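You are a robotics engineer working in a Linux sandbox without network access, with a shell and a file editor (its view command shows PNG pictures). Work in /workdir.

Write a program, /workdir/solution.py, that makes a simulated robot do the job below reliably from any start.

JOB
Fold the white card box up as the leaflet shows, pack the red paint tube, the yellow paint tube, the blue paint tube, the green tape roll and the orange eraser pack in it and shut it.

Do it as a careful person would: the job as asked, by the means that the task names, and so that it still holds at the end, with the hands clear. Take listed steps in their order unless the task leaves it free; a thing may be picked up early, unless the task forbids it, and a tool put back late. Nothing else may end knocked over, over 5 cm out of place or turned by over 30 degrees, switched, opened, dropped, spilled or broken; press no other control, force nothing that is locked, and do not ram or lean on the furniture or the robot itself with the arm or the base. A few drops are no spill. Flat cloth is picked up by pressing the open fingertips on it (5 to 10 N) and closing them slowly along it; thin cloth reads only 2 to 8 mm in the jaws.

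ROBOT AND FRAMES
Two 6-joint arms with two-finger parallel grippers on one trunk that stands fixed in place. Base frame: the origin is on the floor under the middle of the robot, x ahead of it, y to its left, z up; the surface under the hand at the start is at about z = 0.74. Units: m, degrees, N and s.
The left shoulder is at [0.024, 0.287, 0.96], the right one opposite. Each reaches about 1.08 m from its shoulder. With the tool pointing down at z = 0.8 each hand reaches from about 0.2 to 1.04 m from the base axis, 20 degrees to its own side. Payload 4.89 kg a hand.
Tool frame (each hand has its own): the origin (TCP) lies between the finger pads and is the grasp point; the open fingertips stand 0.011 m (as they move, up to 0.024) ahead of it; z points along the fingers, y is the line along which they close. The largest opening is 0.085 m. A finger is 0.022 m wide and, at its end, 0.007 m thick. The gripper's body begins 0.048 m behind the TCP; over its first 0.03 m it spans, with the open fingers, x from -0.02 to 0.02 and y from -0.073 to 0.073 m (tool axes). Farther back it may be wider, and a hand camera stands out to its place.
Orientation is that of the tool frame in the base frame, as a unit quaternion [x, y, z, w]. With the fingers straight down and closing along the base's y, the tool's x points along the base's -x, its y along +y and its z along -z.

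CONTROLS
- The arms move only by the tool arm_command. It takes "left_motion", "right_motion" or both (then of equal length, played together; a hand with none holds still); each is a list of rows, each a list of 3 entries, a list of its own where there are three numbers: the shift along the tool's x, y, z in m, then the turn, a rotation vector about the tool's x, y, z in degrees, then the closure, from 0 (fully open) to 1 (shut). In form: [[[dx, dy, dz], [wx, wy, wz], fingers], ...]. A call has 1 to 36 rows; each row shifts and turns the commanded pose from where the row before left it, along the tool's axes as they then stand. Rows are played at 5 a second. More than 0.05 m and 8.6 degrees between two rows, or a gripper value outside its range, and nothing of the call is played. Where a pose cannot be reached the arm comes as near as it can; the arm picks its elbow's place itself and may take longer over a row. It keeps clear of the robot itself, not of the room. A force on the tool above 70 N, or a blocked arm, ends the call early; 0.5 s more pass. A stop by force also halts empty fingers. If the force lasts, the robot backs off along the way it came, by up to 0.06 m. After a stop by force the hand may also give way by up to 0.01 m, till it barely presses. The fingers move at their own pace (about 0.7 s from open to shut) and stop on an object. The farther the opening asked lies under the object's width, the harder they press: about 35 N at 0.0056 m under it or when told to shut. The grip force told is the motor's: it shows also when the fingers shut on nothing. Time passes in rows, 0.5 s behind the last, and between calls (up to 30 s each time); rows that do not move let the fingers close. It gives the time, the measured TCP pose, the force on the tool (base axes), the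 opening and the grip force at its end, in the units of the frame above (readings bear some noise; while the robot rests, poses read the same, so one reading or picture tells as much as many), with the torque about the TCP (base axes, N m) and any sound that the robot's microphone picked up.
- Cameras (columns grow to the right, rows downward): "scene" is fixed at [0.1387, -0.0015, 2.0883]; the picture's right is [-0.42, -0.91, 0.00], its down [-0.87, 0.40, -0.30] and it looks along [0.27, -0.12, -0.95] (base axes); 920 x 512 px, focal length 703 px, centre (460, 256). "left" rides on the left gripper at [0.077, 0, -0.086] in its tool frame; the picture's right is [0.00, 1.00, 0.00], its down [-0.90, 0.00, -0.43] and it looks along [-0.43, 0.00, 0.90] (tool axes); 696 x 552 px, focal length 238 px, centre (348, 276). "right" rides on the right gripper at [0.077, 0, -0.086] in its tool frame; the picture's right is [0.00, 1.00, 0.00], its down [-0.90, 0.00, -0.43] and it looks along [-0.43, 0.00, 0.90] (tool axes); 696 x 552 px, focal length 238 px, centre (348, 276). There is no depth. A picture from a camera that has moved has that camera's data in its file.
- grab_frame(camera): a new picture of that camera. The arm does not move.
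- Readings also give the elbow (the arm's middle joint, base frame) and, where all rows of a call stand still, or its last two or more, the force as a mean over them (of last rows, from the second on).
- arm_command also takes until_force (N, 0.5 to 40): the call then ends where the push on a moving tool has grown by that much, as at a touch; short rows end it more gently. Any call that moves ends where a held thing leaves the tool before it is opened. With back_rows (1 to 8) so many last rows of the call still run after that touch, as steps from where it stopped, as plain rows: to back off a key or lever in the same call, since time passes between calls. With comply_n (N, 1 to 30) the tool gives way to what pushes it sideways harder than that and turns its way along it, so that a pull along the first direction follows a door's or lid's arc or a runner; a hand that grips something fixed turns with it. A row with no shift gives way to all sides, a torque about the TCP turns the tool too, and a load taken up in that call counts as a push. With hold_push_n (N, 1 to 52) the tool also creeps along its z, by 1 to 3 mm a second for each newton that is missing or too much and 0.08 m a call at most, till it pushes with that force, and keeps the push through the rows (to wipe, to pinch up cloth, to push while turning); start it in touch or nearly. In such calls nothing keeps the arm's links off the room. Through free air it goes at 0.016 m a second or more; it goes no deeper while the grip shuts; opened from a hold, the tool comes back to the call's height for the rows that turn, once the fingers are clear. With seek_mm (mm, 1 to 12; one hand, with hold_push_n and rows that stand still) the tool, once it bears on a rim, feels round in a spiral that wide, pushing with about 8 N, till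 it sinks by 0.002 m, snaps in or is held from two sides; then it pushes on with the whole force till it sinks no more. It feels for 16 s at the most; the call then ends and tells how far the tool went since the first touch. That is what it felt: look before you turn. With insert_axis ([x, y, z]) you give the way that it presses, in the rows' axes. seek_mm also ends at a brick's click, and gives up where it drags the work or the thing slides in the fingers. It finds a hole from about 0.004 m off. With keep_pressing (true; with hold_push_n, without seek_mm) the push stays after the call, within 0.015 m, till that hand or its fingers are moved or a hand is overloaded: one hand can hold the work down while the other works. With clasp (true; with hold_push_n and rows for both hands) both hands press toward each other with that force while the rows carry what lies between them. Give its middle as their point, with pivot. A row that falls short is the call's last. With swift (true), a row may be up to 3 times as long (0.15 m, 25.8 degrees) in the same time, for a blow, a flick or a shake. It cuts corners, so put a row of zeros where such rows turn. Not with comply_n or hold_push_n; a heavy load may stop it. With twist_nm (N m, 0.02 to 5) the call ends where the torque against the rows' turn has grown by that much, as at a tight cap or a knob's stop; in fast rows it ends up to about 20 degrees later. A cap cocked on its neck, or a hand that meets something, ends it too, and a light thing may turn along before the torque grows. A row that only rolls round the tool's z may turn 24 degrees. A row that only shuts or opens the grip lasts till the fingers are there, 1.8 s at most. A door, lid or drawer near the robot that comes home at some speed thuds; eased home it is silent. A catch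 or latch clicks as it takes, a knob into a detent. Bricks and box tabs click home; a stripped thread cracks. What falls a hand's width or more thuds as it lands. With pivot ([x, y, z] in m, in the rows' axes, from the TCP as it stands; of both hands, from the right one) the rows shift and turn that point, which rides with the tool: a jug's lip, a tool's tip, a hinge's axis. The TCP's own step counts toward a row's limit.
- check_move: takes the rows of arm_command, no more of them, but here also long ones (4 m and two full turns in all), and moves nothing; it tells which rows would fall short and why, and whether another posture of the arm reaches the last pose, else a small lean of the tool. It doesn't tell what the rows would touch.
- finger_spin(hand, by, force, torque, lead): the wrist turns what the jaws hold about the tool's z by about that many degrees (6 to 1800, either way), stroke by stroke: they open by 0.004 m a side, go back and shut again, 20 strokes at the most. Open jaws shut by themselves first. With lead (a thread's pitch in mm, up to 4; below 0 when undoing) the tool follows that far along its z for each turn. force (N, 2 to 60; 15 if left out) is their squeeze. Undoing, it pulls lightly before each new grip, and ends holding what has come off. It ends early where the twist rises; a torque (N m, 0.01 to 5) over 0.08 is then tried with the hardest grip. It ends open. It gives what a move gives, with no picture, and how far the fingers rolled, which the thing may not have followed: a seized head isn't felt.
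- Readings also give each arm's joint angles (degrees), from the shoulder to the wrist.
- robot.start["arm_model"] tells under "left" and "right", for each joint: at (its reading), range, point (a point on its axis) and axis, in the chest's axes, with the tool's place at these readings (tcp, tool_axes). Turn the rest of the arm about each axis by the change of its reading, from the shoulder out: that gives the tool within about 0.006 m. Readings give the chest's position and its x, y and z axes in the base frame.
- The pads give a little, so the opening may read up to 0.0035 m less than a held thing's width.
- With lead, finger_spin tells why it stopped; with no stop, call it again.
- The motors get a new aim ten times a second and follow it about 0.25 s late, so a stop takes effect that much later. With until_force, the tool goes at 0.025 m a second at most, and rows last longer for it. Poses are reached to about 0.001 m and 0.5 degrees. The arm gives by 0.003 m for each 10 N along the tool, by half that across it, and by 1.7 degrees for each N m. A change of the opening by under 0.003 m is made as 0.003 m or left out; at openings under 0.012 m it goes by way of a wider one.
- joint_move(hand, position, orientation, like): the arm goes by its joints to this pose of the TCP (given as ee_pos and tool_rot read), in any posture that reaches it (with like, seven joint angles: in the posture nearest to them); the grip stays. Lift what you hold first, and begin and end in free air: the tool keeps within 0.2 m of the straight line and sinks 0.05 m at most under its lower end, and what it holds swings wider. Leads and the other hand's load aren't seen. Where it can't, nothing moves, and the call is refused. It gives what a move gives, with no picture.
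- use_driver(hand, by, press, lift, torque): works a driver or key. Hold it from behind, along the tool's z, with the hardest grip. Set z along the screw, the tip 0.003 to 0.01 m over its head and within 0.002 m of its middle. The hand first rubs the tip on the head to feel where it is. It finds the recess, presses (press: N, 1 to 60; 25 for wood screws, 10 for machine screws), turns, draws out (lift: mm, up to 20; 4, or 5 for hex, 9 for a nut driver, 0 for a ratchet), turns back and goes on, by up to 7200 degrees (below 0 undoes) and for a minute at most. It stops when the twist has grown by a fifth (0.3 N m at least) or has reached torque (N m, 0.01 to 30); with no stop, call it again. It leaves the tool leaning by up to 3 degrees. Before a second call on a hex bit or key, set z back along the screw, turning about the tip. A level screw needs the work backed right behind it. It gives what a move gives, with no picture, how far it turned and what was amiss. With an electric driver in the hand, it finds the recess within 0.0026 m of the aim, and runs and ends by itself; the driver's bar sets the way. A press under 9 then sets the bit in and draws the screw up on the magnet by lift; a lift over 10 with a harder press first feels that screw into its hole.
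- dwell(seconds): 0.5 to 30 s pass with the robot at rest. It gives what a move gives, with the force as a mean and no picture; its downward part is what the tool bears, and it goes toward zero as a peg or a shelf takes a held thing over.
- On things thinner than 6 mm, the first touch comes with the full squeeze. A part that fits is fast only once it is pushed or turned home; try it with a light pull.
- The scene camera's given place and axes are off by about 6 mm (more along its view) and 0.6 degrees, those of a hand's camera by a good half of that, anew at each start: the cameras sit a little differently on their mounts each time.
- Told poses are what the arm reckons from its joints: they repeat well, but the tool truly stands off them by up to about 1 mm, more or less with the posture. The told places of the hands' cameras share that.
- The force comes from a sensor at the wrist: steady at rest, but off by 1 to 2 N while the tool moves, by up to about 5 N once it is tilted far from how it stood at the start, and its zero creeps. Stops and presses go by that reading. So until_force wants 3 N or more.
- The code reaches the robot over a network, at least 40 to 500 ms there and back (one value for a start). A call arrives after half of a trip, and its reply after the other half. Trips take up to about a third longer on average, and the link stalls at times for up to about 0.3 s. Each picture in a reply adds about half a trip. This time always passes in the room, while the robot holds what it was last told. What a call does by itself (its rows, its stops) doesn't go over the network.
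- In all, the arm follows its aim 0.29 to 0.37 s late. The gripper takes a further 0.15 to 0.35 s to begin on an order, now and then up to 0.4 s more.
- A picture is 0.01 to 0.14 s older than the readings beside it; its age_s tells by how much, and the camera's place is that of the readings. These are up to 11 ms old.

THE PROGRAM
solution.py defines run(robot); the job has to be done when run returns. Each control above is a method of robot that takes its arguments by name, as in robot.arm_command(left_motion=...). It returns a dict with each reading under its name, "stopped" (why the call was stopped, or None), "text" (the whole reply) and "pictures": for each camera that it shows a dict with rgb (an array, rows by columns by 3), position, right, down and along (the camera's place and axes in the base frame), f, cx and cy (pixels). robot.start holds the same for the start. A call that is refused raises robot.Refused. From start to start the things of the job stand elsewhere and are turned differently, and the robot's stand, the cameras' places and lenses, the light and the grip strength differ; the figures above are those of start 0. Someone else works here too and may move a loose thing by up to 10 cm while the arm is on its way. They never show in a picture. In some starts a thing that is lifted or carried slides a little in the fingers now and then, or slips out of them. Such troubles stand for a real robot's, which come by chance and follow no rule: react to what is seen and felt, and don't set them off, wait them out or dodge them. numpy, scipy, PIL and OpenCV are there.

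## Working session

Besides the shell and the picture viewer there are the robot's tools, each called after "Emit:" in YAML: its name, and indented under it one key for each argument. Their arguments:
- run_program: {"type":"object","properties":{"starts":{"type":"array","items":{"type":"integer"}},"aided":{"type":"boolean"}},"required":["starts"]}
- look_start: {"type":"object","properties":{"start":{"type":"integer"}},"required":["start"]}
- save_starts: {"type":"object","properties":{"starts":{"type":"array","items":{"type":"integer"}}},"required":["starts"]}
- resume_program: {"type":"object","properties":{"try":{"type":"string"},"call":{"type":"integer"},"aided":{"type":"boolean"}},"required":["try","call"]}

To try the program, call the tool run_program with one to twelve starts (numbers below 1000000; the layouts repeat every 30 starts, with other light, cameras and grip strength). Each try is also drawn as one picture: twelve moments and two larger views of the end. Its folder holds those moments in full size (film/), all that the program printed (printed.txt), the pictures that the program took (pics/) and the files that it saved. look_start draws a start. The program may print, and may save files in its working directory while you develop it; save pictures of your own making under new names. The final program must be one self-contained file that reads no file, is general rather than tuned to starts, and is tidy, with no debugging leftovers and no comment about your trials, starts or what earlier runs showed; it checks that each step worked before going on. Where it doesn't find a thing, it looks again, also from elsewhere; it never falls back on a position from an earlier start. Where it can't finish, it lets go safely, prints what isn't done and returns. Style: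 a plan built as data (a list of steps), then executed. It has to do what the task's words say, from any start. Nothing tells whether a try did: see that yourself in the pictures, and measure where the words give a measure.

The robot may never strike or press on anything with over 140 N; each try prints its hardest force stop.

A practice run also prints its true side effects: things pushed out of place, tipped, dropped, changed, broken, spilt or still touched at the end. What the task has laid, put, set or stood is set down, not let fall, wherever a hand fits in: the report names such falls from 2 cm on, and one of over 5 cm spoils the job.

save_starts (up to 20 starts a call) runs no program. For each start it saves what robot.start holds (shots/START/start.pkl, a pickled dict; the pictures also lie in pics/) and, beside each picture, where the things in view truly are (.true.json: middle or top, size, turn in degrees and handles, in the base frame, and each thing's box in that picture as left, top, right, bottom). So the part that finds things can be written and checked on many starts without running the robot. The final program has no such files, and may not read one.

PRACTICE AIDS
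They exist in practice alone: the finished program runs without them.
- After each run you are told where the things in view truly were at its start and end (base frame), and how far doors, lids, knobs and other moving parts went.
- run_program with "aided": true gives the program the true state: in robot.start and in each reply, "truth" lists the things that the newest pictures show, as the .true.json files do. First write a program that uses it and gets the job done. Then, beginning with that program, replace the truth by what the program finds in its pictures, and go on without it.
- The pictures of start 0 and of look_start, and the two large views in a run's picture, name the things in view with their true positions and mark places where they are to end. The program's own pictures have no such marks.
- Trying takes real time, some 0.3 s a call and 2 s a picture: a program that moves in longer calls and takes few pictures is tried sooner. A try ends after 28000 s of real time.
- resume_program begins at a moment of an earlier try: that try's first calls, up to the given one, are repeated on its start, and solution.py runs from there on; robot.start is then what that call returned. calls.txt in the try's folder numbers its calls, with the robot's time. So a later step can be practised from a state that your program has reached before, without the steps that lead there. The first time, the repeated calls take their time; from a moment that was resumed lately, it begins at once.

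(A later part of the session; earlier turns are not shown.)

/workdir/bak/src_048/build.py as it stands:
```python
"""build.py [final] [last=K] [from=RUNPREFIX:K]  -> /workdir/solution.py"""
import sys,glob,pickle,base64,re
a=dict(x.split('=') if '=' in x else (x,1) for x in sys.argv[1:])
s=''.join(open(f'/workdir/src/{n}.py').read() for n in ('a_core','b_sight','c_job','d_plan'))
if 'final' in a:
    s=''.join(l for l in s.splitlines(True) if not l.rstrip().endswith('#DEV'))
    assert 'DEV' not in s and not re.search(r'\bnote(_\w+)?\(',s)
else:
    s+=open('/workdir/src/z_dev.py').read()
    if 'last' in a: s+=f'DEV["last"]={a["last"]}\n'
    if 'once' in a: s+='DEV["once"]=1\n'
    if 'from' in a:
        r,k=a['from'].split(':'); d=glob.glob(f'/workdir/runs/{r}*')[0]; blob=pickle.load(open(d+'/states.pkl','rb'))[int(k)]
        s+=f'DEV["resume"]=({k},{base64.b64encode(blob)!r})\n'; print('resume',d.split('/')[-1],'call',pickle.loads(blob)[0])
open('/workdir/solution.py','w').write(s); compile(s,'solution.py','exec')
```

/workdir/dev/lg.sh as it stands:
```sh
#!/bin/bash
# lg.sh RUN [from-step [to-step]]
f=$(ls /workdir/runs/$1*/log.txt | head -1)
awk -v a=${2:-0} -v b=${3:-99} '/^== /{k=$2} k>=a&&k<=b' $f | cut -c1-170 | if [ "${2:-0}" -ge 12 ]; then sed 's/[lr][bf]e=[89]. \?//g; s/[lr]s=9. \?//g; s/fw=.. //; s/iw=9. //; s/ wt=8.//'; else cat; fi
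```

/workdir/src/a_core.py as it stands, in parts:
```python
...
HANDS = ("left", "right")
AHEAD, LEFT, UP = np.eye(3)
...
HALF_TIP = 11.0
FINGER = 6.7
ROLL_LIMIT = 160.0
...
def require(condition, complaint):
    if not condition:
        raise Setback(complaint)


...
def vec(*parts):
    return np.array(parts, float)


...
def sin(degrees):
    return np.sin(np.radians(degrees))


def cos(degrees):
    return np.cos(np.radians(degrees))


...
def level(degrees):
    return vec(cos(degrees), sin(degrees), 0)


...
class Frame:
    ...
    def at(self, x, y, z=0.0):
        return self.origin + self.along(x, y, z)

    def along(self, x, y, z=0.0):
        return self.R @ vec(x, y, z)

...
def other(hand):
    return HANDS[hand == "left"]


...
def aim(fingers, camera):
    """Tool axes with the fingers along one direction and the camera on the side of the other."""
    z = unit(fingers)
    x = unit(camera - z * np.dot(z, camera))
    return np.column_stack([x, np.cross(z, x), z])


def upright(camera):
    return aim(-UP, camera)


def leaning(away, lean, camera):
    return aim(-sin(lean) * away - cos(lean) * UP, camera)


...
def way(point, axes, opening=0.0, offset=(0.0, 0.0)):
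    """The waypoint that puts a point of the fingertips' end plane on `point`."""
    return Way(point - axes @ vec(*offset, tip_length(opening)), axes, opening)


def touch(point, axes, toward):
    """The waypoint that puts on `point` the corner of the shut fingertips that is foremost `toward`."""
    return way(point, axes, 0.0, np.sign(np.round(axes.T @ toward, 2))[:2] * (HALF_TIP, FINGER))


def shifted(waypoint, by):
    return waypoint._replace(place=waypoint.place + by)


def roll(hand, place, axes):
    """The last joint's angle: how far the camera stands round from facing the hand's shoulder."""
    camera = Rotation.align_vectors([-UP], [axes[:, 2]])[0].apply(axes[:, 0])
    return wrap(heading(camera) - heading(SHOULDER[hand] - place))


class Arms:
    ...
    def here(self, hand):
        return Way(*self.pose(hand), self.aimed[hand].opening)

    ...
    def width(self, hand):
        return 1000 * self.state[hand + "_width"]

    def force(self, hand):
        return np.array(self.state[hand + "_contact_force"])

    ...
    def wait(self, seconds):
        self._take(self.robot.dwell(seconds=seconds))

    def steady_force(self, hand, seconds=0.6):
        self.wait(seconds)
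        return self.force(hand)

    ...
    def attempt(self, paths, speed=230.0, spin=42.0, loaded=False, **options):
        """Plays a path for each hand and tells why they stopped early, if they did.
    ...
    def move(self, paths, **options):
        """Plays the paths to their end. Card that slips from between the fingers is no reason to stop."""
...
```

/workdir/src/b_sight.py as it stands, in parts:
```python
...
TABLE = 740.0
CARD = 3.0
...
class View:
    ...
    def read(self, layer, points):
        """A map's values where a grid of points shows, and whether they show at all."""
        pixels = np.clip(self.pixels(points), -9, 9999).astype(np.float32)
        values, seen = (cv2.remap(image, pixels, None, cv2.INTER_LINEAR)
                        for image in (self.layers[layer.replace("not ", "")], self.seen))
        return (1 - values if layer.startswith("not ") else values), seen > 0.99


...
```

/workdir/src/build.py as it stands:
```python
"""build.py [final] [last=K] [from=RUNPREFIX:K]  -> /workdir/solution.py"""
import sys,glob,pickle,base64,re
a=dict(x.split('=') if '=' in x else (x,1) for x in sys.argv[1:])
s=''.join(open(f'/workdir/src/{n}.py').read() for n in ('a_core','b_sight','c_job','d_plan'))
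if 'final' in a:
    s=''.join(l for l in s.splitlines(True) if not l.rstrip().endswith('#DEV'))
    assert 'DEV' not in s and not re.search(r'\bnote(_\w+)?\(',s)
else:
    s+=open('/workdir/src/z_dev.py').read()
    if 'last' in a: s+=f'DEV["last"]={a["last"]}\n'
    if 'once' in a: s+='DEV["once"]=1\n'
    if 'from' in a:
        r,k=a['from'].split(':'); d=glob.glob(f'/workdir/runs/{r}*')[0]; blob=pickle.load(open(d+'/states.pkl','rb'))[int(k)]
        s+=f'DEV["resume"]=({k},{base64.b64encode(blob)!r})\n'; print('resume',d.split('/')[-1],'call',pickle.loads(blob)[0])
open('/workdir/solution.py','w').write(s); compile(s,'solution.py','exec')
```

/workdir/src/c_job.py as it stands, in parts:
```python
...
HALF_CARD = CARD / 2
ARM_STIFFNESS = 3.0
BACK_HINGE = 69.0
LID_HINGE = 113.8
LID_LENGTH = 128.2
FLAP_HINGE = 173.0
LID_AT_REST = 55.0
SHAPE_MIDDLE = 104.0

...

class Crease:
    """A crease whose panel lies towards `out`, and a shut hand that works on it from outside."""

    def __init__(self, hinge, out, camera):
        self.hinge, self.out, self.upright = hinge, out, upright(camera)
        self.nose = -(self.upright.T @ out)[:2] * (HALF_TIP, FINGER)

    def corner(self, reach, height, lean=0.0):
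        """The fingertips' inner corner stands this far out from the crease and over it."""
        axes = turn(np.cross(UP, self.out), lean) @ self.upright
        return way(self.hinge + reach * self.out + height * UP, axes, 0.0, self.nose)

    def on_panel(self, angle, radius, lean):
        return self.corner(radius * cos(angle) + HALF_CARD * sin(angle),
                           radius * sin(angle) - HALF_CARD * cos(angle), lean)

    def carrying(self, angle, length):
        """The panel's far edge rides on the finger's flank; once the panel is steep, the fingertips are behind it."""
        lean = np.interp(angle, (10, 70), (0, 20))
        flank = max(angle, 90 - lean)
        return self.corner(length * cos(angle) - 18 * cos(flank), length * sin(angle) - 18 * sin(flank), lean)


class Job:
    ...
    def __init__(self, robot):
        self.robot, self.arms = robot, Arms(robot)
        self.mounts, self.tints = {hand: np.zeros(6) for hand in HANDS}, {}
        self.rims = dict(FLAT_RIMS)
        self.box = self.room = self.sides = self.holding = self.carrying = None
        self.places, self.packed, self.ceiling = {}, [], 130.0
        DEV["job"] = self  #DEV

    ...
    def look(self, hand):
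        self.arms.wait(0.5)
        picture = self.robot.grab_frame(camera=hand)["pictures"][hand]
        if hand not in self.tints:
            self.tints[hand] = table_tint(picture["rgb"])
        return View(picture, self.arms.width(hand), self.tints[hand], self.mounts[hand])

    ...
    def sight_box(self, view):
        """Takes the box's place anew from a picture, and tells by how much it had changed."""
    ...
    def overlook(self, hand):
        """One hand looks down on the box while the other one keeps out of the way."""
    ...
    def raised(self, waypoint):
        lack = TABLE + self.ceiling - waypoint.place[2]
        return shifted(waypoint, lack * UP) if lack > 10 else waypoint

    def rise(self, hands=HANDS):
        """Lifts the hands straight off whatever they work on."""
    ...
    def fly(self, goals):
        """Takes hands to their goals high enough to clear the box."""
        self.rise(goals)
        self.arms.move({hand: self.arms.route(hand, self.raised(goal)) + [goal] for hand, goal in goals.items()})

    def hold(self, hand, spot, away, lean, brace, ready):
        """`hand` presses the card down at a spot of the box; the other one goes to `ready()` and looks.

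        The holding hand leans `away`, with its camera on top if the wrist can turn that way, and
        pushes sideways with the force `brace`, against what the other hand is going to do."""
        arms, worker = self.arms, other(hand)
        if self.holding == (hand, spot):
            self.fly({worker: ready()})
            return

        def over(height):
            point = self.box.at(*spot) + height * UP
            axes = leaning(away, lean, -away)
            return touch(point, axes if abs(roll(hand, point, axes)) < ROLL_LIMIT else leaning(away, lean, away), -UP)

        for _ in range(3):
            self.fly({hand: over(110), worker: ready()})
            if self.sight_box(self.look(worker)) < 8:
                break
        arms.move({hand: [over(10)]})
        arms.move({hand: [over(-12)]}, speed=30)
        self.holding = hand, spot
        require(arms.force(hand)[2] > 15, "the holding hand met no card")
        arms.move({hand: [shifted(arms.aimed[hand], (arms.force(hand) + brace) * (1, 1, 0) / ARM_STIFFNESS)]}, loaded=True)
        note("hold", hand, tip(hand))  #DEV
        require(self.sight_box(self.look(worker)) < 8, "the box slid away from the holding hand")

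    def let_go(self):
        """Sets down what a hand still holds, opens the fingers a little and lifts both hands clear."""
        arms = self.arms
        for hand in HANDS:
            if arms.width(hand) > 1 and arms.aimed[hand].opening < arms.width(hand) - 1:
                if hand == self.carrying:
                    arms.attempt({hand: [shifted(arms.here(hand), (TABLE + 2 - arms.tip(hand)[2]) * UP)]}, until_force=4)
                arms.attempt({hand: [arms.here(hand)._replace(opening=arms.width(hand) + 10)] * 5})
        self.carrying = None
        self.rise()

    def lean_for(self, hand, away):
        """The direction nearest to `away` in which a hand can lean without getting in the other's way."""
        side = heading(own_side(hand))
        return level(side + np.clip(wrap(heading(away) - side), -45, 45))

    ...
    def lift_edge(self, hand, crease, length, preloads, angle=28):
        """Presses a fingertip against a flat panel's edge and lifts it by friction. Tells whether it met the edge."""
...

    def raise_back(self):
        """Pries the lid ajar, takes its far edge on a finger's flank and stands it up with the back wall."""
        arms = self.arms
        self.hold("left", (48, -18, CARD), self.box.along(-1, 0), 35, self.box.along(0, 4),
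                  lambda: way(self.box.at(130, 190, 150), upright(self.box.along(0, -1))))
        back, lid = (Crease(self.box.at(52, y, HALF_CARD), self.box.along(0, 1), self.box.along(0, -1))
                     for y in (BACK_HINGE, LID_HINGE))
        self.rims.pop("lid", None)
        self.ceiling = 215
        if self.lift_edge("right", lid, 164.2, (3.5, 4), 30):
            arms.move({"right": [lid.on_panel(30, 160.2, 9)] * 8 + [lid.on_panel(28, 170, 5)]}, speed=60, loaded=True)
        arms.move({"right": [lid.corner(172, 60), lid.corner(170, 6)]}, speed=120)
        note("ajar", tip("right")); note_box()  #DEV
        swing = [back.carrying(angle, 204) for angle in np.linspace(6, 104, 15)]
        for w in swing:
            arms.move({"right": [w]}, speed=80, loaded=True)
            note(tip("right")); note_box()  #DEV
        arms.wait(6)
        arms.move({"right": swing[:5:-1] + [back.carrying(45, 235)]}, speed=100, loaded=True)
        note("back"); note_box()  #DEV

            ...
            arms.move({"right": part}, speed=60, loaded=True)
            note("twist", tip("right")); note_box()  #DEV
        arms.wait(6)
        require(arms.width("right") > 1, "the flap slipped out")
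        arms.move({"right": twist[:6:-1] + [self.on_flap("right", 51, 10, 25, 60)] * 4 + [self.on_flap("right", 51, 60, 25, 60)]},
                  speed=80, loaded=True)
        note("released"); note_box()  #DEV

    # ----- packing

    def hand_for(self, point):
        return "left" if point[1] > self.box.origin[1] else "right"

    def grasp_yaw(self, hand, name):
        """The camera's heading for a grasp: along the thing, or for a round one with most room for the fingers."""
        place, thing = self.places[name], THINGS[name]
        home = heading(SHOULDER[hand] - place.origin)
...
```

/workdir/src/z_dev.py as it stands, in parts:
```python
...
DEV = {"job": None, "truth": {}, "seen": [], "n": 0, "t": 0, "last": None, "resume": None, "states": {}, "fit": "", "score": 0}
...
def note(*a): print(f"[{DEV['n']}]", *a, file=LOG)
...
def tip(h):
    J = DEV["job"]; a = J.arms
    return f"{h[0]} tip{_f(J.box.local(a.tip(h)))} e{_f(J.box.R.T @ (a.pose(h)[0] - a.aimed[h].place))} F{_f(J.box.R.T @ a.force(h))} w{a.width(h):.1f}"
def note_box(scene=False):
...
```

```bash
cd /workdir
python3 - <<'E'
p='/workdir/src/c_job.py'; s=open(p).read()
a=s.index("    def raise_back(self):"); b=s.index("    # ----- packing")
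s=s[:a]+'''    def hold_tray(self, hand):
        """One hand presses the tray's floor down for the other one's work on the lid."""
        side = -1 if hand == "left" else 1
        self.hold(hand, (-48 * side, -18, CARD), self.box.along(side, 0), 35, self.box.along(0, 3),
                  lambda: way(self.box.at(-170 * side, 40, 200), upright(self.box.along(0, -1))))

    def on_lid(self, hand, slopes, beyond, opening=0.0, bend=0.0):
        """Jaws astride the flap with their tips `beyond` its crease, for these slopes of back wall and lid."""
        box, side = self.box, -1 if hand == "left" else 1
        up = box.along(0, cos(slopes[1] + bend), sin(slopes[1] + bend))
        return way(box.at(32 * side, *along_lid(slopes, LID_LENGTH)) + beyond * up,
                   aim(-cos(20) * up - sin(20) * box.along(side, 0), box.along(side, 0)), opening)

    def take_lid(self, hand, slopes, beyond):
        """Catches the edge of the sloping lid between open jaws, draws it upright and pinches it."""
        arms = self.arms

        def astride(slopes, gap, depth, opening):
            y, z = along_lid(slopes, LID_LENGTH + FLAP_LENGTH)
            return way(self.box.at(32 if hand == "right" else -32, y + gap - opening / 2, z - depth),
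                       self.on_lid(hand, LID_UPRIGHT, 0).axes, opening)

        self.fly({hand: astride(slopes, 35, -35, 84)})
        arms.move({hand: [astride(slopes, 35, 20, 84), astride(np.add(slopes, LID_UPRIGHT) / 2, 2, 25, 70),
                          astride(LID_UPRIGHT, 4, 28, 25), self.on_lid(hand, LID_UPRIGHT, beyond, 20)]}, speed=110)
        note("astride", tip(hand)); note_box()  #DEV
        self.pinch_lid(hand, beyond)

    def pinch_lid(self, hand, beyond):
        self.arms.move({hand: [self.on_lid(hand, LID_UPRIGHT, beyond)] * 6})
        note("taken", tip(hand)); note_box()  #DEV
        require(self.arms.width(hand) > 1, "the lid is not between the fingers")
        self.pinching = hand

    def release_lid(self, hand, beyond):
        self.arms.move({hand: [self.on_lid(hand, LID_UPRIGHT, beyond, 22)] * 4 + [self.on_lid(hand, LID_UPRIGHT, 60, 22)]},
                       speed=120, loaded=True)

    def hold_lid(self, hand):
        """Has a hand hold the lid upright, taken over from the other hand or caught anew."""
        if self.pinching is None:
            self.hold_tray(other(hand))
            self.take_lid(hand, LID_OPEN, -14)
        elif self.pinching != hand:
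            self.fly({hand: self.on_lid(hand, LID_UPRIGHT, 60, 30)})
            self.arms.move({hand: [self.on_lid(hand, LID_UPRIGHT, -14, 30)]}, speed=120)
            self.pinch_lid(hand, -14)
            self.release_lid(other(hand), -14)

    def raise_back(self):
        """Pries the lid ajar, carries its far edge up on a finger's flank and stands the back wall up by it."""
        arms = self.arms
        self.hold_tray("left")
        back, lid = (Crease(self.box.at(52, y, HALF_CARD), self.box.along(0, 1), self.box.along(0, -1))
                     for y in (BACK_HINGE, BACK_HINGE + BACK_LENGTH))
        self.rims.pop("lid", None)
        self.ceiling, length = 240, LID_LENGTH + FLAP_LENGTH
        self.fly({"right": lid.corner(length + 7, 160)})
        if self.lift_edge("right", lid, length, (3.5, 4), 30):
            arms.move({"right": [lid.on_panel(30, length - 4, 9)] * 8 + [lid.on_panel(28, length + 6, 5)]}, speed=60, loaded=True)
        arms.move({"right": [lid.corner(length + 8, 60), lid.corner(length + 6, 6)]}, speed=120)
        swing = [back.carrying(angle, 205) for angle in np.linspace(6, 90, 13)]
        arms.move({"right": swing + swing[:5:-1] + [back.carrying(40, 230)]}, speed=110, loaded=True)
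        note("back"); note_box()  #DEV
        self.take_lid("right", (22, 43), -14)
        for slopes in ((70, 95), (80, 98), (90, 102), (97, 102)):
            arms.move({"right": [self.on_lid("right", slopes, -14)]}, speed=40, loaded=True)
            note(slopes, tip("right"), np.round(arms.state["right_torque"], 2)); note_box()  #DEV
        arms.wait(6)
        arms.move({"right": [self.on_lid("right", slopes, -14) for slopes in ((80, 98), (70, 93), LID_UPRIGHT)]}, speed=40, loaded=True)
        note(tip("right")); note_box()  #DEV

    def fold_wing(self, side):
        """One hand holds the lid upright while the other one sweeps a wing round onto its inside."""
        arms, hand = self.arms, "right" if side > 0 else "left"
        self.hold_lid(other(hand))

        def pushing(a, gap=0.0):
            flat, inward = self.box.along(side, 0), self.box.along(0, -1)
            behind = HALF_CARD + HALF_TIP * abs(cos(a)) + FINGER * abs(sin(a)) + gap
            return way(self.box.at(side * 92.3, *along_lid(LID_UPRIGHT, 87)) + 24 * (cos(a) * flat + sin(a) * inward)
                       - behind * (cos(a) * inward - sin(a) * flat), aim(-UP - 0.27 * flat + 0.22 * cos(a) * inward, inward))

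        self.fly({hand: shifted(pushing(0, 12), self.box.along(45 * side, 0))})
        arms.move({hand: [pushing(0, 12)]})
        for part in np.linspace(0, 172, 21)[1:].reshape(4, 5):
            arms.move({hand: [pushing(a) for a in part]}, speed=50, loaded=True)
            note(part[-1], tip(hand), tip(other(hand))); note_box()  #DEV
        pushed = arms.steady_force(hand, 6)
        arms.move({hand: [pushing(a) for a in np.linspace(172, 70, 7)[1:]] + [pushing(70, 25)]}, speed=80, loaded=True)
        resistance = (pushed - arms.steady_force(hand)) @ self.box.along(0, -1)
        note("resistance", round(resistance, 1)); note_box()  #DEV
        require(resistance > 1.2, "the wing slipped off the finger")

    def fold_flap(self):
        """Pinches the flap and twists it over, only so far that it will later spring against the front wall."""
        arms = self.arms
        if self.pinching:
            self.release_lid(self.pinching, -14)
        self.pinching = None
        self.hold_tray("left")
        self.take_lid("right", LID_OPEN, 10)

        def twisted(bend, beyond=10.0, opening=0.0):
            return self.on_lid("right", np.add(LID_UPRIGHT, np.subtract(LID_OPEN, LID_UPRIGHT) * min(bend / 50, 1)), beyond, opening, bend)

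        for part in np.linspace(0, 103, 13)[1:].reshape(3, 4):
            arms.move({"right": [twisted(bend) for bend in part]}, speed=60, loaded=True)
            note("twist", tip("right")); note_box()  #DEV
        arms.wait(6)
        require(arms.width("right") > 1, "the flap slipped out")
        arms.move({"right": [twisted(bend) for bend in (90, 75, 60)] + [twisted(60, 10, 25)] * 4 + [twisted(60, 60, 25)]},
                  speed=80, loaded=True)
        self.pinching = None
        note("released"); note_box()  #DEV

'''+s[b:]
s=s.replace('''LID_HINGE = 113.8
LID_LENGTH = 128.2
FLAP_HINGE = 173.0
LID_AT_REST = 55.0
''','''BACK_LENGTH, LID_LENGTH, FLAP_LENGTH = 44.8, 128.2, 36.0
LID_UPRIGHT, LID_OPEN = (62.0, 90.0), (50.0, 64.0)
''')
s=s.replace('''class Crease:''','''def along_lid(slopes, distance):
    """The y and z of a point that far along the lid, for these slopes of back wall and lid."""
    return vec(BACK_HINGE, HALF_CARD) + BACK_LENGTH * level(slopes[0])[:2] + distance * level(slopes[1])[:2]


class Crease:''')
s=s.replace("self.holding = self.carrying = None","self.holding = self.pinching = self.carrying = None")
s=s.replace('''        self.carrying = None
        self.rise()''','''        self.carrying = self.pinching = None
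        self.rise()''')
open(p,'w').write(s)
E
python3 src/build.py once last=17 from=049:13
```

```text
resume 049_start8 call 126
```

Emit:
resume_program:
  try: "049_start8"
  call: 126
  aided: true

```text
start 8: the program ran to its end; ended at 405 s after 57 calls; force stops 0; side effects: none; picture: runs/052_start8/film.png
truly, at the start (base frame, m): white card box middle [0.532, -0.016, 0.741], turned -93.0 degrees; red paint tube middle [0.536, 0.268, 0.75], turned 150.0 degrees; white card box inside top [0.533, -0.016, 0.743], turned -93.0 degrees; yellow paint tube middle [0.399, 0.303, 0.75], turned -117.0 degrees; blue paint tube middle [0.766, 0.25, 0.75], turned 175.0 degrees; green tape roll middle [0.626, -0.249, 0.749], turned -163.0 degrees; orange eraser pack middle [0.704, -0.205, 0.749], turned 163.0 degrees; brass post bar middle [0.642, 0.412, 0.778], turned -90.0 degrees; leather washer middle [0.585, 0.412, 0.758], turned 90.0 degrees; white card box right lid wing middle [0.707, -0.134, 0.741], turned to 0.0 degrees (shut 90.0, open 0.0); white card box right back ear middle [0.617, -0.14, 0.741], turned to 0.0 degrees (shut 90.0, open 0.0); leather washer middle [0.535, 0.412, 0.758], turned 90.0 degrees; fittings board middle [0.545, 0.412, 0.749], turned -90.0 degrees; white card box left back ear middle [0.629, 0.098, 0.741], turned to 0.0 degrees (shut 90.0, open 0.0); brass thumb nut middle [0.485, 0.412, 0.754], turned 90.0 degrees; white card box left side middle [0.538, 0.103, 0.741], turned to 0.0 degrees (shut 90.0, open 0.0)
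truly, at the end (base frame, m): white card box middle [0.394, -0.01, 0.741], turned -84.0 degrees; red paint tube middle [0.536, 0.268, 0.75], turned 150.0 degrees; white card box inside top [0.395, -0.01, 0.743], turned -84.0 degrees; yellow paint tube middle [0.399, 0.303, 0.75], turned -117.0 degrees; blue paint tube middle [0.766, 0.25, 0.75], turned 175.0 degrees; green tape roll middle [0.626, -0.249, 0.749], turned -163.0 degrees; orange eraser pack middle [0.704, -0.205, 0.749], turned 163.0 degrees; white card box right lid wing middle [0.521, -0.088, 0.84], turned to 96.6 degrees (shut 90.0, open 0.0); white card box lid flap middle [0.564, 0.007, 0.902], turned to 0.2 degrees (shut 90.0, open 0.0); white card box lid middle [0.525, 0.003, 0.83], turned to 14.8 degrees (shut 90.0, open 0.0); white card box left lid wing middle [0.502, 0.091, 0.84], turned to 96.4 degrees (shut 90.0, open 0.0); white card box wall top middle [0.328, -0.017, 0.787], turned to 84.3 degrees (shut 90.0, open 0.0); white card box right back ear middle [0.464, -0.074, 0.764], turned to 93.8 degrees (shut 90.0, open 0.0); white card box right side middle [0.403, -0.106, 0.764], turned to 90.4 degrees (shut 90.0, open 0.0); white card box back wall middle [0.478, -0.002, 0.758], turned to 46.0 degrees (shut 90.0, open 0.0); white card box inner wall middle [0.332, -0.017, 0.765], turned to 94.7 degrees (shut 90.0, open 0.0)
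truly, parts that move: white card box right lid wing turns from 90 (shut) to 0 (open) degrees: 0 at the start, 0 to 163.9 on the way, 96.6 at the end; white card box right back ear turns from 90 (shut) to 0 (open) degrees: 0 at the start, 0 to 94 on the way, 93.8 at the end; white card box left back ear turns from 90 (shut) to 0 (open) degrees: 0 at the start, 0 to 94.5 on the way, 94.4 at the end; white card box left side turns from 90 (shut) to 0 (open) degrees: 0 at the start, 0 to 90.7 on the way, 90.7 at the end; white card box wall top turns from 90 (shut) to 0 (open) degrees: 84.3 at the start, 84.3 to 84.3 on the way, 84.3 at the end; white card box inner wall turns from 90 (shut) to 0 (open) degrees: 94.7 at the start, 94.7 to 94.7 on the way, 94.7 at the end; white card box front wall turns from 90 (shut) to 0 (open) degrees: 89.4 at the start, 89.4 to 89.4 on the way, 89.4 at the end; white card box right side turns from 90 (shut) to 0 (open) degrees: 90.4 at the start, 90.4 to 90.4 on the way, 90.4 at the end
fold the lid's flap: the box is not where it was
Not done: fold the lid's flap; pack the red paint tube; pack the yellow paint tube; pack the blue paint tube; pack the green tape roll; pack the orange eraser pack; shut the lid
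```

```bash
cd /workdir && dev/lg.sh 052 12 | tail -n +2 | sed 's/true ([^)]*)//' | awk '/^  /{printf " |%s",$0;next}{printf "\n%s",$0}' | tr -s ' '
```

```text
[129] sight n95/119 eig28 bare0.00 bloat0.26 rms0.24 | 
[132] hold left l tip(56.7 -17.7 8.6) e(0.7 0.3 11.2) F(0.9 -4.2 28.5) w0.0
[134] sight n86/119 eig23 bare0.00 bloat0.42 rms0.31 | 
[138] feel 3.5 r tip(51.9 289.7 -0.1) e(0.0 3.9 0.4) F(-0.8 11.8 -0.5) w0.0
[138] hinge [ 52. 114.2 1.5]
[139] first r tip(52.4 267.7 80.7) e(0.5 3.0 2.1) F(0.2 6.8 1.9) w0.0 | bw=2 l=27 lf=4
[143] back | bw=24 lf=1
[146] astride r tip(33.0 90.4 154.1) e(0.9 0.4 -1.1) F(0.2 0.2 0.2) w19.2 | bw=58 l=29 lf=2
[147] taken r tip(31.6 90.5 155.6) e(-0.3 0.5 0.4) F(0.9 0.5 0.4) w3.2 | bw=61 l=29
[148] (70, 95) r tip(31.6 74.4 157.7) e(-0.3 -0.1 0.4) F(2.6 1.8 -0.7) w3.2 [ 0.3 -0.1 0.3] | bw=69 l=27
[149] (80, 98) r tip(31.7 60.9 158.7) e(-0.1 -0.1 0.1) F(0.1 1.3 -0.6) w3.2 [ 0.1 -0.2 0.3] | bw=78 l=21
[150] (90, 102) r tip(31.7 46.0 157.9) e(-0.1 0.6 -0.1) F(3.6 2.7 -3.6) w3.2 [ 0.2 -0.2 0.3] | bw=86 l=18 lf=-1
[151] (97, 102) r tip(31.7 40.7 157.8) e(-0.2 0.6 0.2) F(2.8 3.0 -2.5) w3.2 [ 0.2 -0.4 0.3] | bw=90 l=14 lf=-2
[153] r tip(31.6 90.1 156.6) e(-0.5 0.1 1.5) F(0.8 -0.4 3.5) w3.2 | bw=63 l=26
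== 14 fold the lid's left wing @call 153 t=335
[157] 43.0 l tip(-118.7 85.9 128.3) e(0.7 1.7 0.3) F(-0.0 7.0 0.6) w0.0 r tip(30.6 87.8 156.0) e(-1.3 -1.9 0.9) F(-0.9 -5.3 3.7) w3.5 | bw=62 llw=12 l=26 lf=2 
[158] 86.0 l tip(-104.0 68.7 128.4) e(-1.0 1.8 0.4) F(-7.3 6.1 1.6) w0.0 r tip(33.7 87.9 155.1) e(1.8 -1.7 -0.0) F(7.9 -5.5 1.6) w4.6 | bw=60 llw=71 l=28 lf=3 
[159] 129.0 l tip(-88.8 62.5 128.1) e(-0.8 -0.4 0.1) F(-6.2 0.6 -0.2) w0.0 r tip(33.4 89.8 155.8) e(1.4 -0.1 0.6) F(6.6 -1.2 2.0) w3.2 | bw=61 llw=121 l=27 lf=2 
[160] 172.0 l tip(-71.0 72.7 127.3) e(-0.5 -0.8 -0.7) F(-2.8 -3.0 0.1) w0.0 r tip(32.7 90.7 156.0) e(0.7 0.6 0.8) F(4.1 1.7 1.5) w3.2 | bw=61 llw=162 l=28 lf=1
[163] resistance 2.2 | bw=62 llw=96 l=27 
== 15 fold the lid's right wing @call 163 t=359
[167] taken l tip(-32.1 89.9 154.8) e(-0.0 -0.1 -0.3) F(-1.9 2.0 0.3) w3.2 | bw=62 llw=96 l=28 
[171] 43.0 r tip(118.9 85.2 129.0) e(-0.5 1.1 1.0) F(0.3 5.5 0.3) w0.0 l tip(-31.2 87.3 155.2) e(0.8 -2.3 0.1) F(0.8 -4.6 2.7) w3.5 | bw=64 llw=96 l=24 lf=2 rlw=11 
[172] 86.0 r tip(104.6 68.2 129.8) e(1.6 1.3 1.8) F(7.0 5.7 0.8) w0.0 l tip(-33.2 87.3 154.8) e(-1.2 -2.2 -0.3) F(-5.9 -5.6 1.6) w3.8 | bw=63 llw=96 l=26 lf=2 rlw=71 
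[173] 129.0 r tip(89.3 62.0 129.0) e(1.5 -0.8 1.0) F(6.7 -0.6 0.2) w0.0 l tip(-33.9 89.3 155.3) e(-1.8 -0.5 0.2) F(-6.1 -0.5 2.0) w3.2 | bw=63 llw=96 l=26 lf=1 rlw=120 
[174] 172.0 r tip(70.6 72.0 128.2) e(0.3 -1.5 0.2) F(4.1 -3.3 -0.6) w0.0 l tip(-33.2 90.6 155.4) e(-1.1 0.5 0.3) F(-3.3 2.3 1.2) w3.2 | bw=63 llw=96 l=26 rlw=163
[177] resistance 2.7 | bw=65 llw=96 l=25 rlw=97 
== 16 fold the lid's flap @call 177 t=393
[182] sight n6/13 eig-0 bare0.00 bloat-0.00 rms0.19
[182] FAILED the box is not where it was
```

```bash
cd /workdir && tail -9 runs/052*/calls.txt | cut -c1-200; ls runs/052*/pics | tail -16; cat dev/mont.py
```

```text
175 389.1 s dwell
176 391.4 s arm_command
177 392.6 s dwell
178 395.3 s arm_command
179 396.5 s arm_command
180 402.2 s arm_command
181 403.3 s dwell
182 403.3 s grab_frame
183 404.9 s arm_command
161_right.json
161_right.png
164_right.json
164_right.png
169_right.json
169_right.png
224_right.json
224_right.png
import sys,glob
from PIL import Image
# usage: mont.py RUNPREFIX i j k ... (indices into sorted pics; f3 = film frame 3) [s=scale]
d=glob.glob(f'/workdir/runs/{sys.argv[1]}_*')[0]
P=sorted(glob.glob(d+'/pics/*.png')); F=sorted(glob.glob(d+'/film/*.png'))
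sc=1.0; cols=2; fs=[]
for a in sys.argv[2:]:
    if a.startswith('s='): sc=float(a[2:])
    elif a.startswith('c='): cols=int(a[2:])
    elif a[0]=='f': fs.append(F[int(a[1:])])
    else: fs.append(P[int(a)])
ims=[Image.open(f).convert('RGB') for f in fs]; ims=[i.resize((int(i.width*sc),int(i.height*sc)),Image.LANCZOS) for i in ims]
w=max(i.width for i in ims); h=max(i.height for i in ims); cols=min(cols,len(ims))
W=Image.new('RGB',(w*cols,h*((len(ims)+cols-1)//cols)))
for k,i in enumerate(ims): W.paste(i,((k%cols)*w,(k//cols)*h))
W.save('/workdir/pics/m.png'); print([f.split('/')[-1] for f in fs],len(P))
```

```bash
cd /workdir && python3 dev/mont.py 052 f9 f10 f11 -1 s=0.9 c=2
```

```text
['09_403s.png', '10_403s.png', '11_405s.png', '224_right.png'] 4
```

View /workdir/pics/m.png

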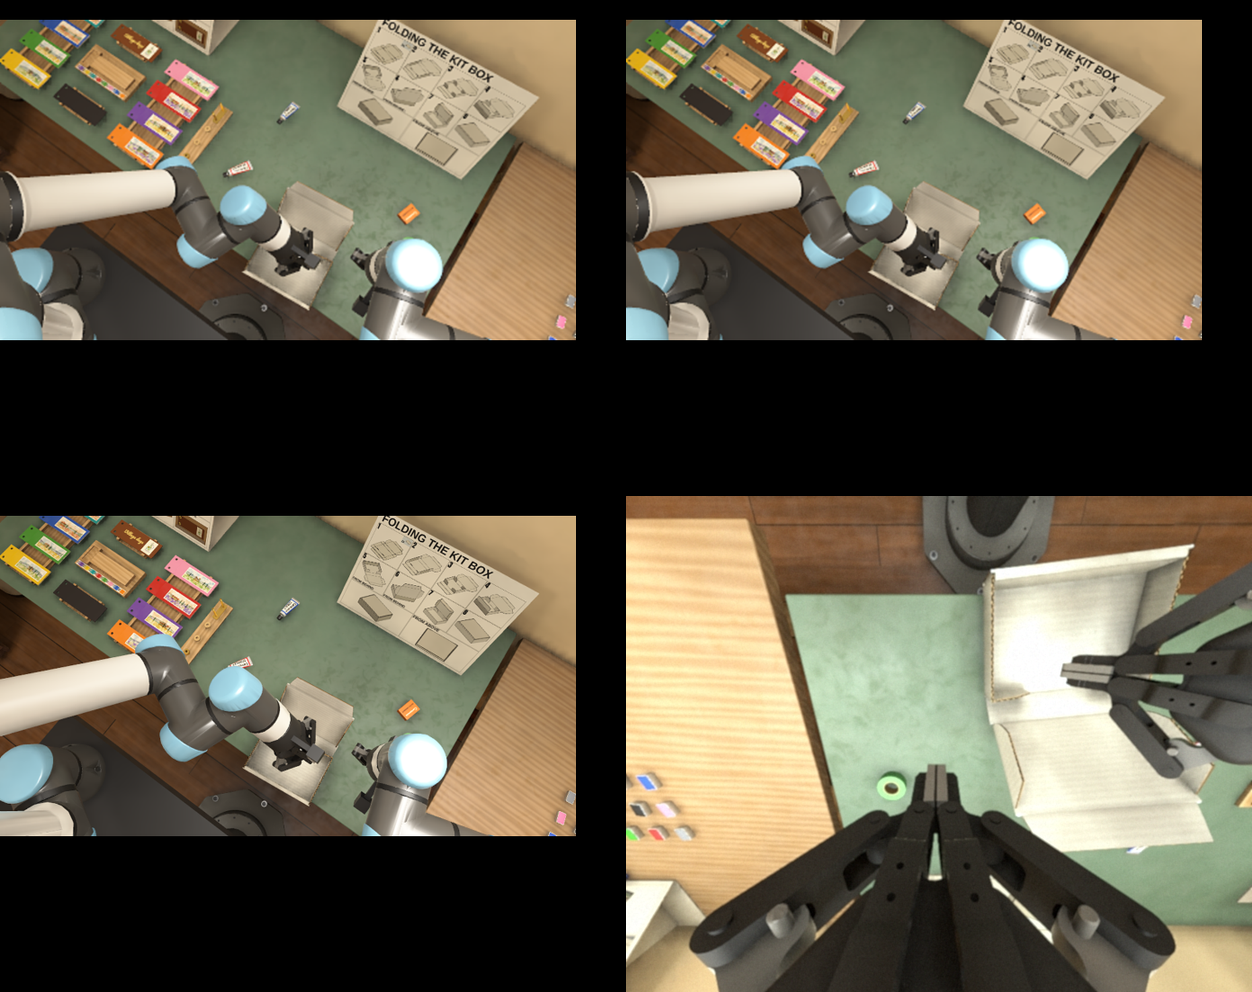

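```bash
cd /workdir
python3 - <<'E'
p='/workdir/src/c_job.py'; s=open(p).read()
a=s.index("    def hold(self, hand"); b=s.index("    def lean_for(self")
s=s[:a]+'''    def hold(self, hand, spot, away, lean, brace, ready):
        """`hand` presses the card down at a spot of the box; the other one goes to `ready()` and looks.

        The holding hand leans `away`, with its camera on top if the wrist can turn that way, and
        pushes sideways with the force `brace`, against what the other hand is going to do. A hand
        that has the lid keeps it, and with it the box in its place."""
        arms, worker = self.arms, other(hand)

        def over(height):
            point = self.box.at(*spot) + height * UP
            axes = leaning(away, lean, -away)
            return touch(point, axes if abs(roll(hand, point, axes)) < ROLL_LIMIT else leaning(away, lean, away), -UP)

        if self.holding == (hand, spot):
            self.fly({worker: ready()})
            return
        if self.pinching:
            self.fly({hand: over(110)})
        else:
            for _ in range(3):
                self.fly({hand: over(110), worker: ready()})
                if self.sight_box(self.look(worker)) < 8:
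                    break
        arms.move({hand: [over(10)]})
        arms.move({hand: [over(-12)]}, speed=30)
        self.holding = hand, spot
        require(arms.force(hand)[2] > 15, "the holding hand met no card")
        arms.move({hand: [shifted(arms.aimed[hand], (arms.force(hand) + brace) * (1, 1, 0) / ARM_STIFFNESS)]}, loaded=True)
        note("hold", hand, tip(hand))  #DEV
        require(self.pinching or self.sight_box(self.look(worker)) < 8, "the box slid away from the holding hand")

    def let_go(self):
        """Sets down what a hand still holds, opens the fingers a little and lifts both hands clear."""
        arms = self.arms
        if self.pinching and not self.holding:
            self.rise([other(self.pinching)])
            arms.attempt({self.pinching: [self.on_lid(self.pinching, LID_OPEN, -14)]}, speed=80)
        for hand in HANDS:
            if arms.width(hand) > 1 and arms.aimed[hand].opening < arms.width(hand) - 1:
                if hand == self.carrying:
                    arms.attempt({hand: [shifted(arms.here(hand), (TABLE + 2 - arms.tip(hand)[2]) * UP)]}, until_force=4)
                arms.attempt({hand: [arms.here(hand)._replace(opening=arms.width(hand) + 10)] * 5})
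        self.carrying = self.pinching = None
        for hand in sorted(HANDS, key=lambda hand: -arms.tip(hand)[2]):
            arms.attempt({hand: [self.raised(arms.aimed[hand])]}, loaded=True)
        self.holding = None

'''+s[b:]
a=s.index("    def hold_tray(self"); b=s.index("    def on_lid(self")
s=s[:a]+'''    def hold_tray(self, hand, x):
        """One hand presses the tray's floor down for the other one's work on the lid."""
        side = -1 if hand == "left" else 1
        self.hold(hand, (x, -18, CARD), self.box.along(side, 0), 35, self.box.along(0, 3),
                  lambda: way(self.box.at(-150 * side, 30, 200), upright(self.box.along(0, -1))))

'''+s[b:]
s=s.replace("self.hold_tray(other(hand))\n","self.hold_tray(other(hand), 0)\n").replace('''        self.hold_tray("left")
        back, lid''','''        self.hold_tray("left", 48)
        back, lid''')
a=s.index("    def release_lid(self"); b=s.index("    def hold_lid(self")
s=s[:a]+s[b:]
s=s.replace('''            self.release_lid(other(hand), -14)
''','''            self.arms.move({other(hand): [self.on_lid(other(hand), LID_UPRIGHT, -14, 22)] * 4
                            + [self.on_lid(other(hand), LID_UPRIGHT, 60, 22)]}, speed=120, loaded=True)
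''')
a=s.index("        for slopes in ((70, 95)"); b=s.index("    def fold_wing(self")
s=s[:a]+'''        stand = [self.on_lid("right", slopes, -14) for slopes in (LID_UPRIGHT, (70, 95), (80, 98), (95, 102))]
        arms.move({"right": stand}, speed=50, loaded=True)
        arms.wait(6)
        note(tip("right")); note_box()  #DEV
        require(arms.width("right") > 1, "the lid slipped out")
        arms.move({"right": stand[::-1]}, speed=50, loaded=True)

'''+s[b:]
s=s.replace('''        for part in np.linspace(0, 172, 21)[1:].reshape(4, 5):
            arms.move({hand: [pushing(a) for a in part]}, speed=50, loaded=True)
            note(part[-1], tip(hand), tip(other(hand))); note_box()  #DEV
        pushed = arms.steady_force(hand, 6)
''','''        arms.move({hand: [pushing(a) for a in np.linspace(0, 172, 21)]}, speed=50)
        pushed = arms.steady_force(hand, 6)
        note("over", tip(hand), tip(other(hand))); note_box()  #DEV
''')
a=s.index("    def fold_flap(self"); b=s.index("    # ----- packing")
s=s[:a]+'''    def fold_flap(self):
        """Pinches the flap and twists it over, only so far that it will later spring against the front wall."""
        arms = self.arms
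        self.hold_tray("right", 0)
        if self.pinching:
            arms.move({"left": [self.on_lid("left", LID_UPRIGHT, -14, 16)] * 4 + [self.on_lid("left", LID_UPRIGHT, 10, 16)]},
                      speed=80, loaded=True)
            self.pinch_lid("left", 10)
        else:
            self.take_lid("left", LID_OPEN, 10)

        def twisted(bend, beyond=10.0, opening=0.0):
            slopes = np.add(LID_UPRIGHT, np.subtract(LID_OPEN, LID_UPRIGHT) * min(bend / 50, 1))
            return self.on_lid("left", slopes, beyond, opening, bend)

        for part in np.linspace(0, 103, 13)[1:].reshape(3, 4):
            arms.move({"left": [twisted(bend) for bend in part]}, speed=60, loaded=True)
            note("twist", tip("left")); note_box()  #DEV
        arms.wait(6)
        require(arms.width("left") > 1, "the flap slipped out")
        arms.move({"left": [twisted(bend) for bend in (90, 75, 60)] + [twisted(60, 10, 25)] * 4 + [twisted(60, 60, 25)]},
                  speed=80, loaded=True)
        self.pinching = None
        note("released"); note_box()  #DEV
        self.rise()
        note_box(); self.overlook("left")  #DEV

'''+s[b:]
s=s.replace("(50.0, 64.0)","(47.0, 62.0)")
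open(p,'w').write(s)
E
cat > dev/l.sh <<'E'
#!/bin/bash
# compact log: l.sh RUN from [to]
/workdir/dev/lg.sh "$@" | awk '/^  /{printf " |%s",$0;next}{printf "\n%s",$0}' | tr -s ' '; echo
E
chmod +x dev/l.sh; python3 src/build.py once last=17 from=052:16
```

```text
resume 052_start8 call 177
```

Emit:
resume_program:
  try: "052_start8"
  call: 177
  aided: true

```text
start 8: the program ran to its end; ended at 428 s after 16 calls; force stops 0; side effects: none; picture: runs/053_start8/film.png
truly, at the start (base frame, m): white card box middle [0.532, -0.016, 0.741], turned -93.0 degrees; red paint tube middle [0.536, 0.268, 0.75], turned 150.0 degrees; white card box inside top [0.533, -0.016, 0.743], turned -93.0 degrees; yellow paint tube middle [0.399, 0.303, 0.75], turned -117.0 degrees; blue paint tube middle [0.766, 0.25, 0.75], turned 175.0 degrees; green tape roll middle [0.626, -0.249, 0.749], turned -163.0 degrees; orange eraser pack middle [0.704, -0.205, 0.749], turned 163.0 degrees; brass post bar middle [0.642, 0.412, 0.778], turned -90.0 degrees; leather washer middle [0.585, 0.412, 0.758], turned 90.0 degrees; white card box right lid wing middle [0.707, -0.134, 0.741], turned to 0.0 degrees (shut 90.0, open 0.0); white card box right back ear middle [0.617, -0.14, 0.741], turned to 0.0 degrees (shut 90.0, open 0.0); leather washer middle [0.535, 0.412, 0.758], turned 90.0 degrees; fittings board middle [0.545, 0.412, 0.749], turned -90.0 degrees; white card box left back ear middle [0.629, 0.098, 0.741], turned to 0.0 degrees (shut 90.0, open 0.0); brass thumb nut middle [0.485, 0.412, 0.754], turned 90.0 degrees; white card box left side middle [0.538, 0.103, 0.741], turned to 0.0 degrees (shut 90.0, open 0.0)
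truly, at the end (base frame, m): white card box middle [0.44, 0.0, 0.741], turned -91.0 degrees; red paint tube middle [0.536, 0.268, 0.75], turned 150.0 degrees; white card box inside top [0.442, 0.0, 0.743], turned -91.0 degrees; yellow paint tube middle [0.399, 0.303, 0.75], turned -117.0 degrees; blue paint tube middle [0.766, 0.25, 0.75], turned 175.0 degrees; green tape roll middle [0.626, -0.249, 0.749], turned -163.0 degrees; orange eraser pack middle [0.704, -0.205, 0.749], turned 163.0 degrees; white card box lid flap middle [0.593, -0.002, 0.902], turned to 58.6 degrees (shut 90.0, open 0.0); white card box right lid wing middle [0.557, -0.091, 0.841], turned to 96.6 degrees (shut 90.0, open 0.0); white card box lid middle [0.571, -0.001, 0.83], turned to 14.9 degrees (shut 90.0, open 0.0); white card box left lid wing middle [0.559, 0.089, 0.841], turned to 96.4 degrees (shut 90.0, open 0.0); white card box right back ear middle [0.503, -0.072, 0.764], turned to 93.8 degrees (shut 90.0, open 0.0); white card box wall top middle [0.374, 0.0, 0.787], turned to 84.3 degrees (shut 90.0, open 0.0); white card box back wall middle [0.525, -0.001, 0.758], turned to 46.2 degrees (shut 90.0, open 0.0); white card box right side middle [0.439, -0.097, 0.764], turned to 90.4 degrees (shut 90.0, open 0.0); white card box left back ear middle [0.504, 0.07, 0.764], turned to 94.4 degrees (shut 90.0, open 0.0)
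truly, parts that move: white card box right lid wing turns from 90 (shut) to 0 (open) degrees: 0 at the start, 0 to 163.9 on the way, 96.6 at the end; white card box right back ear turns from 90 (shut) to 0 (open) degrees: 0 at the start, 0 to 94 on the way, 93.8 at the end; white card box left back ear turns from 90 (shut) to 0 (open) degrees: 0 at the start, 0 to 94.5 on the way, 94.4 at the end; white card box left side turns from 90 (shut) to 0 (open) degrees: 0 at the start, 0 to 90.7 on the way, 90.7 at the end; white card box wall top turns from 90 (shut) to 0 (open) degrees: 84.3 at the start, 84.3 to 84.3 on the way, 84.3 at the end; white card box inner wall turns from 90 (shut) to 0 (open) degrees: 94.7 at the start, 94.7 to 94.7 on the way, 94.7 at the end; white card box front wall turns from 90 (shut) to 0 (open) degrees: 89.4 at the start, 89.4 to 89.4 on the way, 89.4 at the end; white card box right side turns from 90 (shut) to 0 (open) degrees: 90.4 at the start, 90.4 to 90.4 on the way, 90.4 at the end
```

```bash
cd /workdir && dev/l.sh 053 12;  python3 dev/mont.py 053 -1 f11 s=0.8
```

```text
== 16 fold the lid's flap @call 177 t=393
[182] hold right r tip(-9.1 -17.8 8.3) e(-0.5 1.2 10.9) F(-0.4 -4.1 29.9) w0.0
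[184] taken l tip(-31.6 89.6 179.7) e(0.4 -0.4 0.5) F(0.1 0.5 0.2) w2.8 | true (0.2 0.3 0.4) bw=69 llw=96 l=20 lf=1
[185] twist l tip(-31.6 136.3 167.0) e(0.4 0.0 -0.2) F(-0.5 -2.5 0.2) w2.8 | true (0.2 1.3 0.4) bw=53 llw=96 l=18 lf=33
[186] twist l tip(-31.6 152.7 155.7) e(0.3 -0.5 0.9) F(0.0 -1.1 0.8) w2.8 | true (0.2 1.3 0.4) bw=47 llw=96 l=16 lf=66
[187] twist l tip(-31.7 150.3 150.9) e(0.2 0.2 0.9) F(1.3 -0.6 2.7) w2.8 | true (0.2 1.3 0.4) bw=46 llw=96 l=17 lf=101
[189] released | true (0.2 1.3 -0.6) bw=46 lf=59 | true (1.2 0.3 -0.6) bw=46 llw=96 l=15 lf=59 rlw=97
[193] sight n66/80 eig13 bare0.00 bloat0.25 rms0.25 | true (-0.7 -1.2 -0.9) bw=46 llw=96 l=15 lf=59 rlw=97
['237_left.png', '11_428s.png'] 1
```

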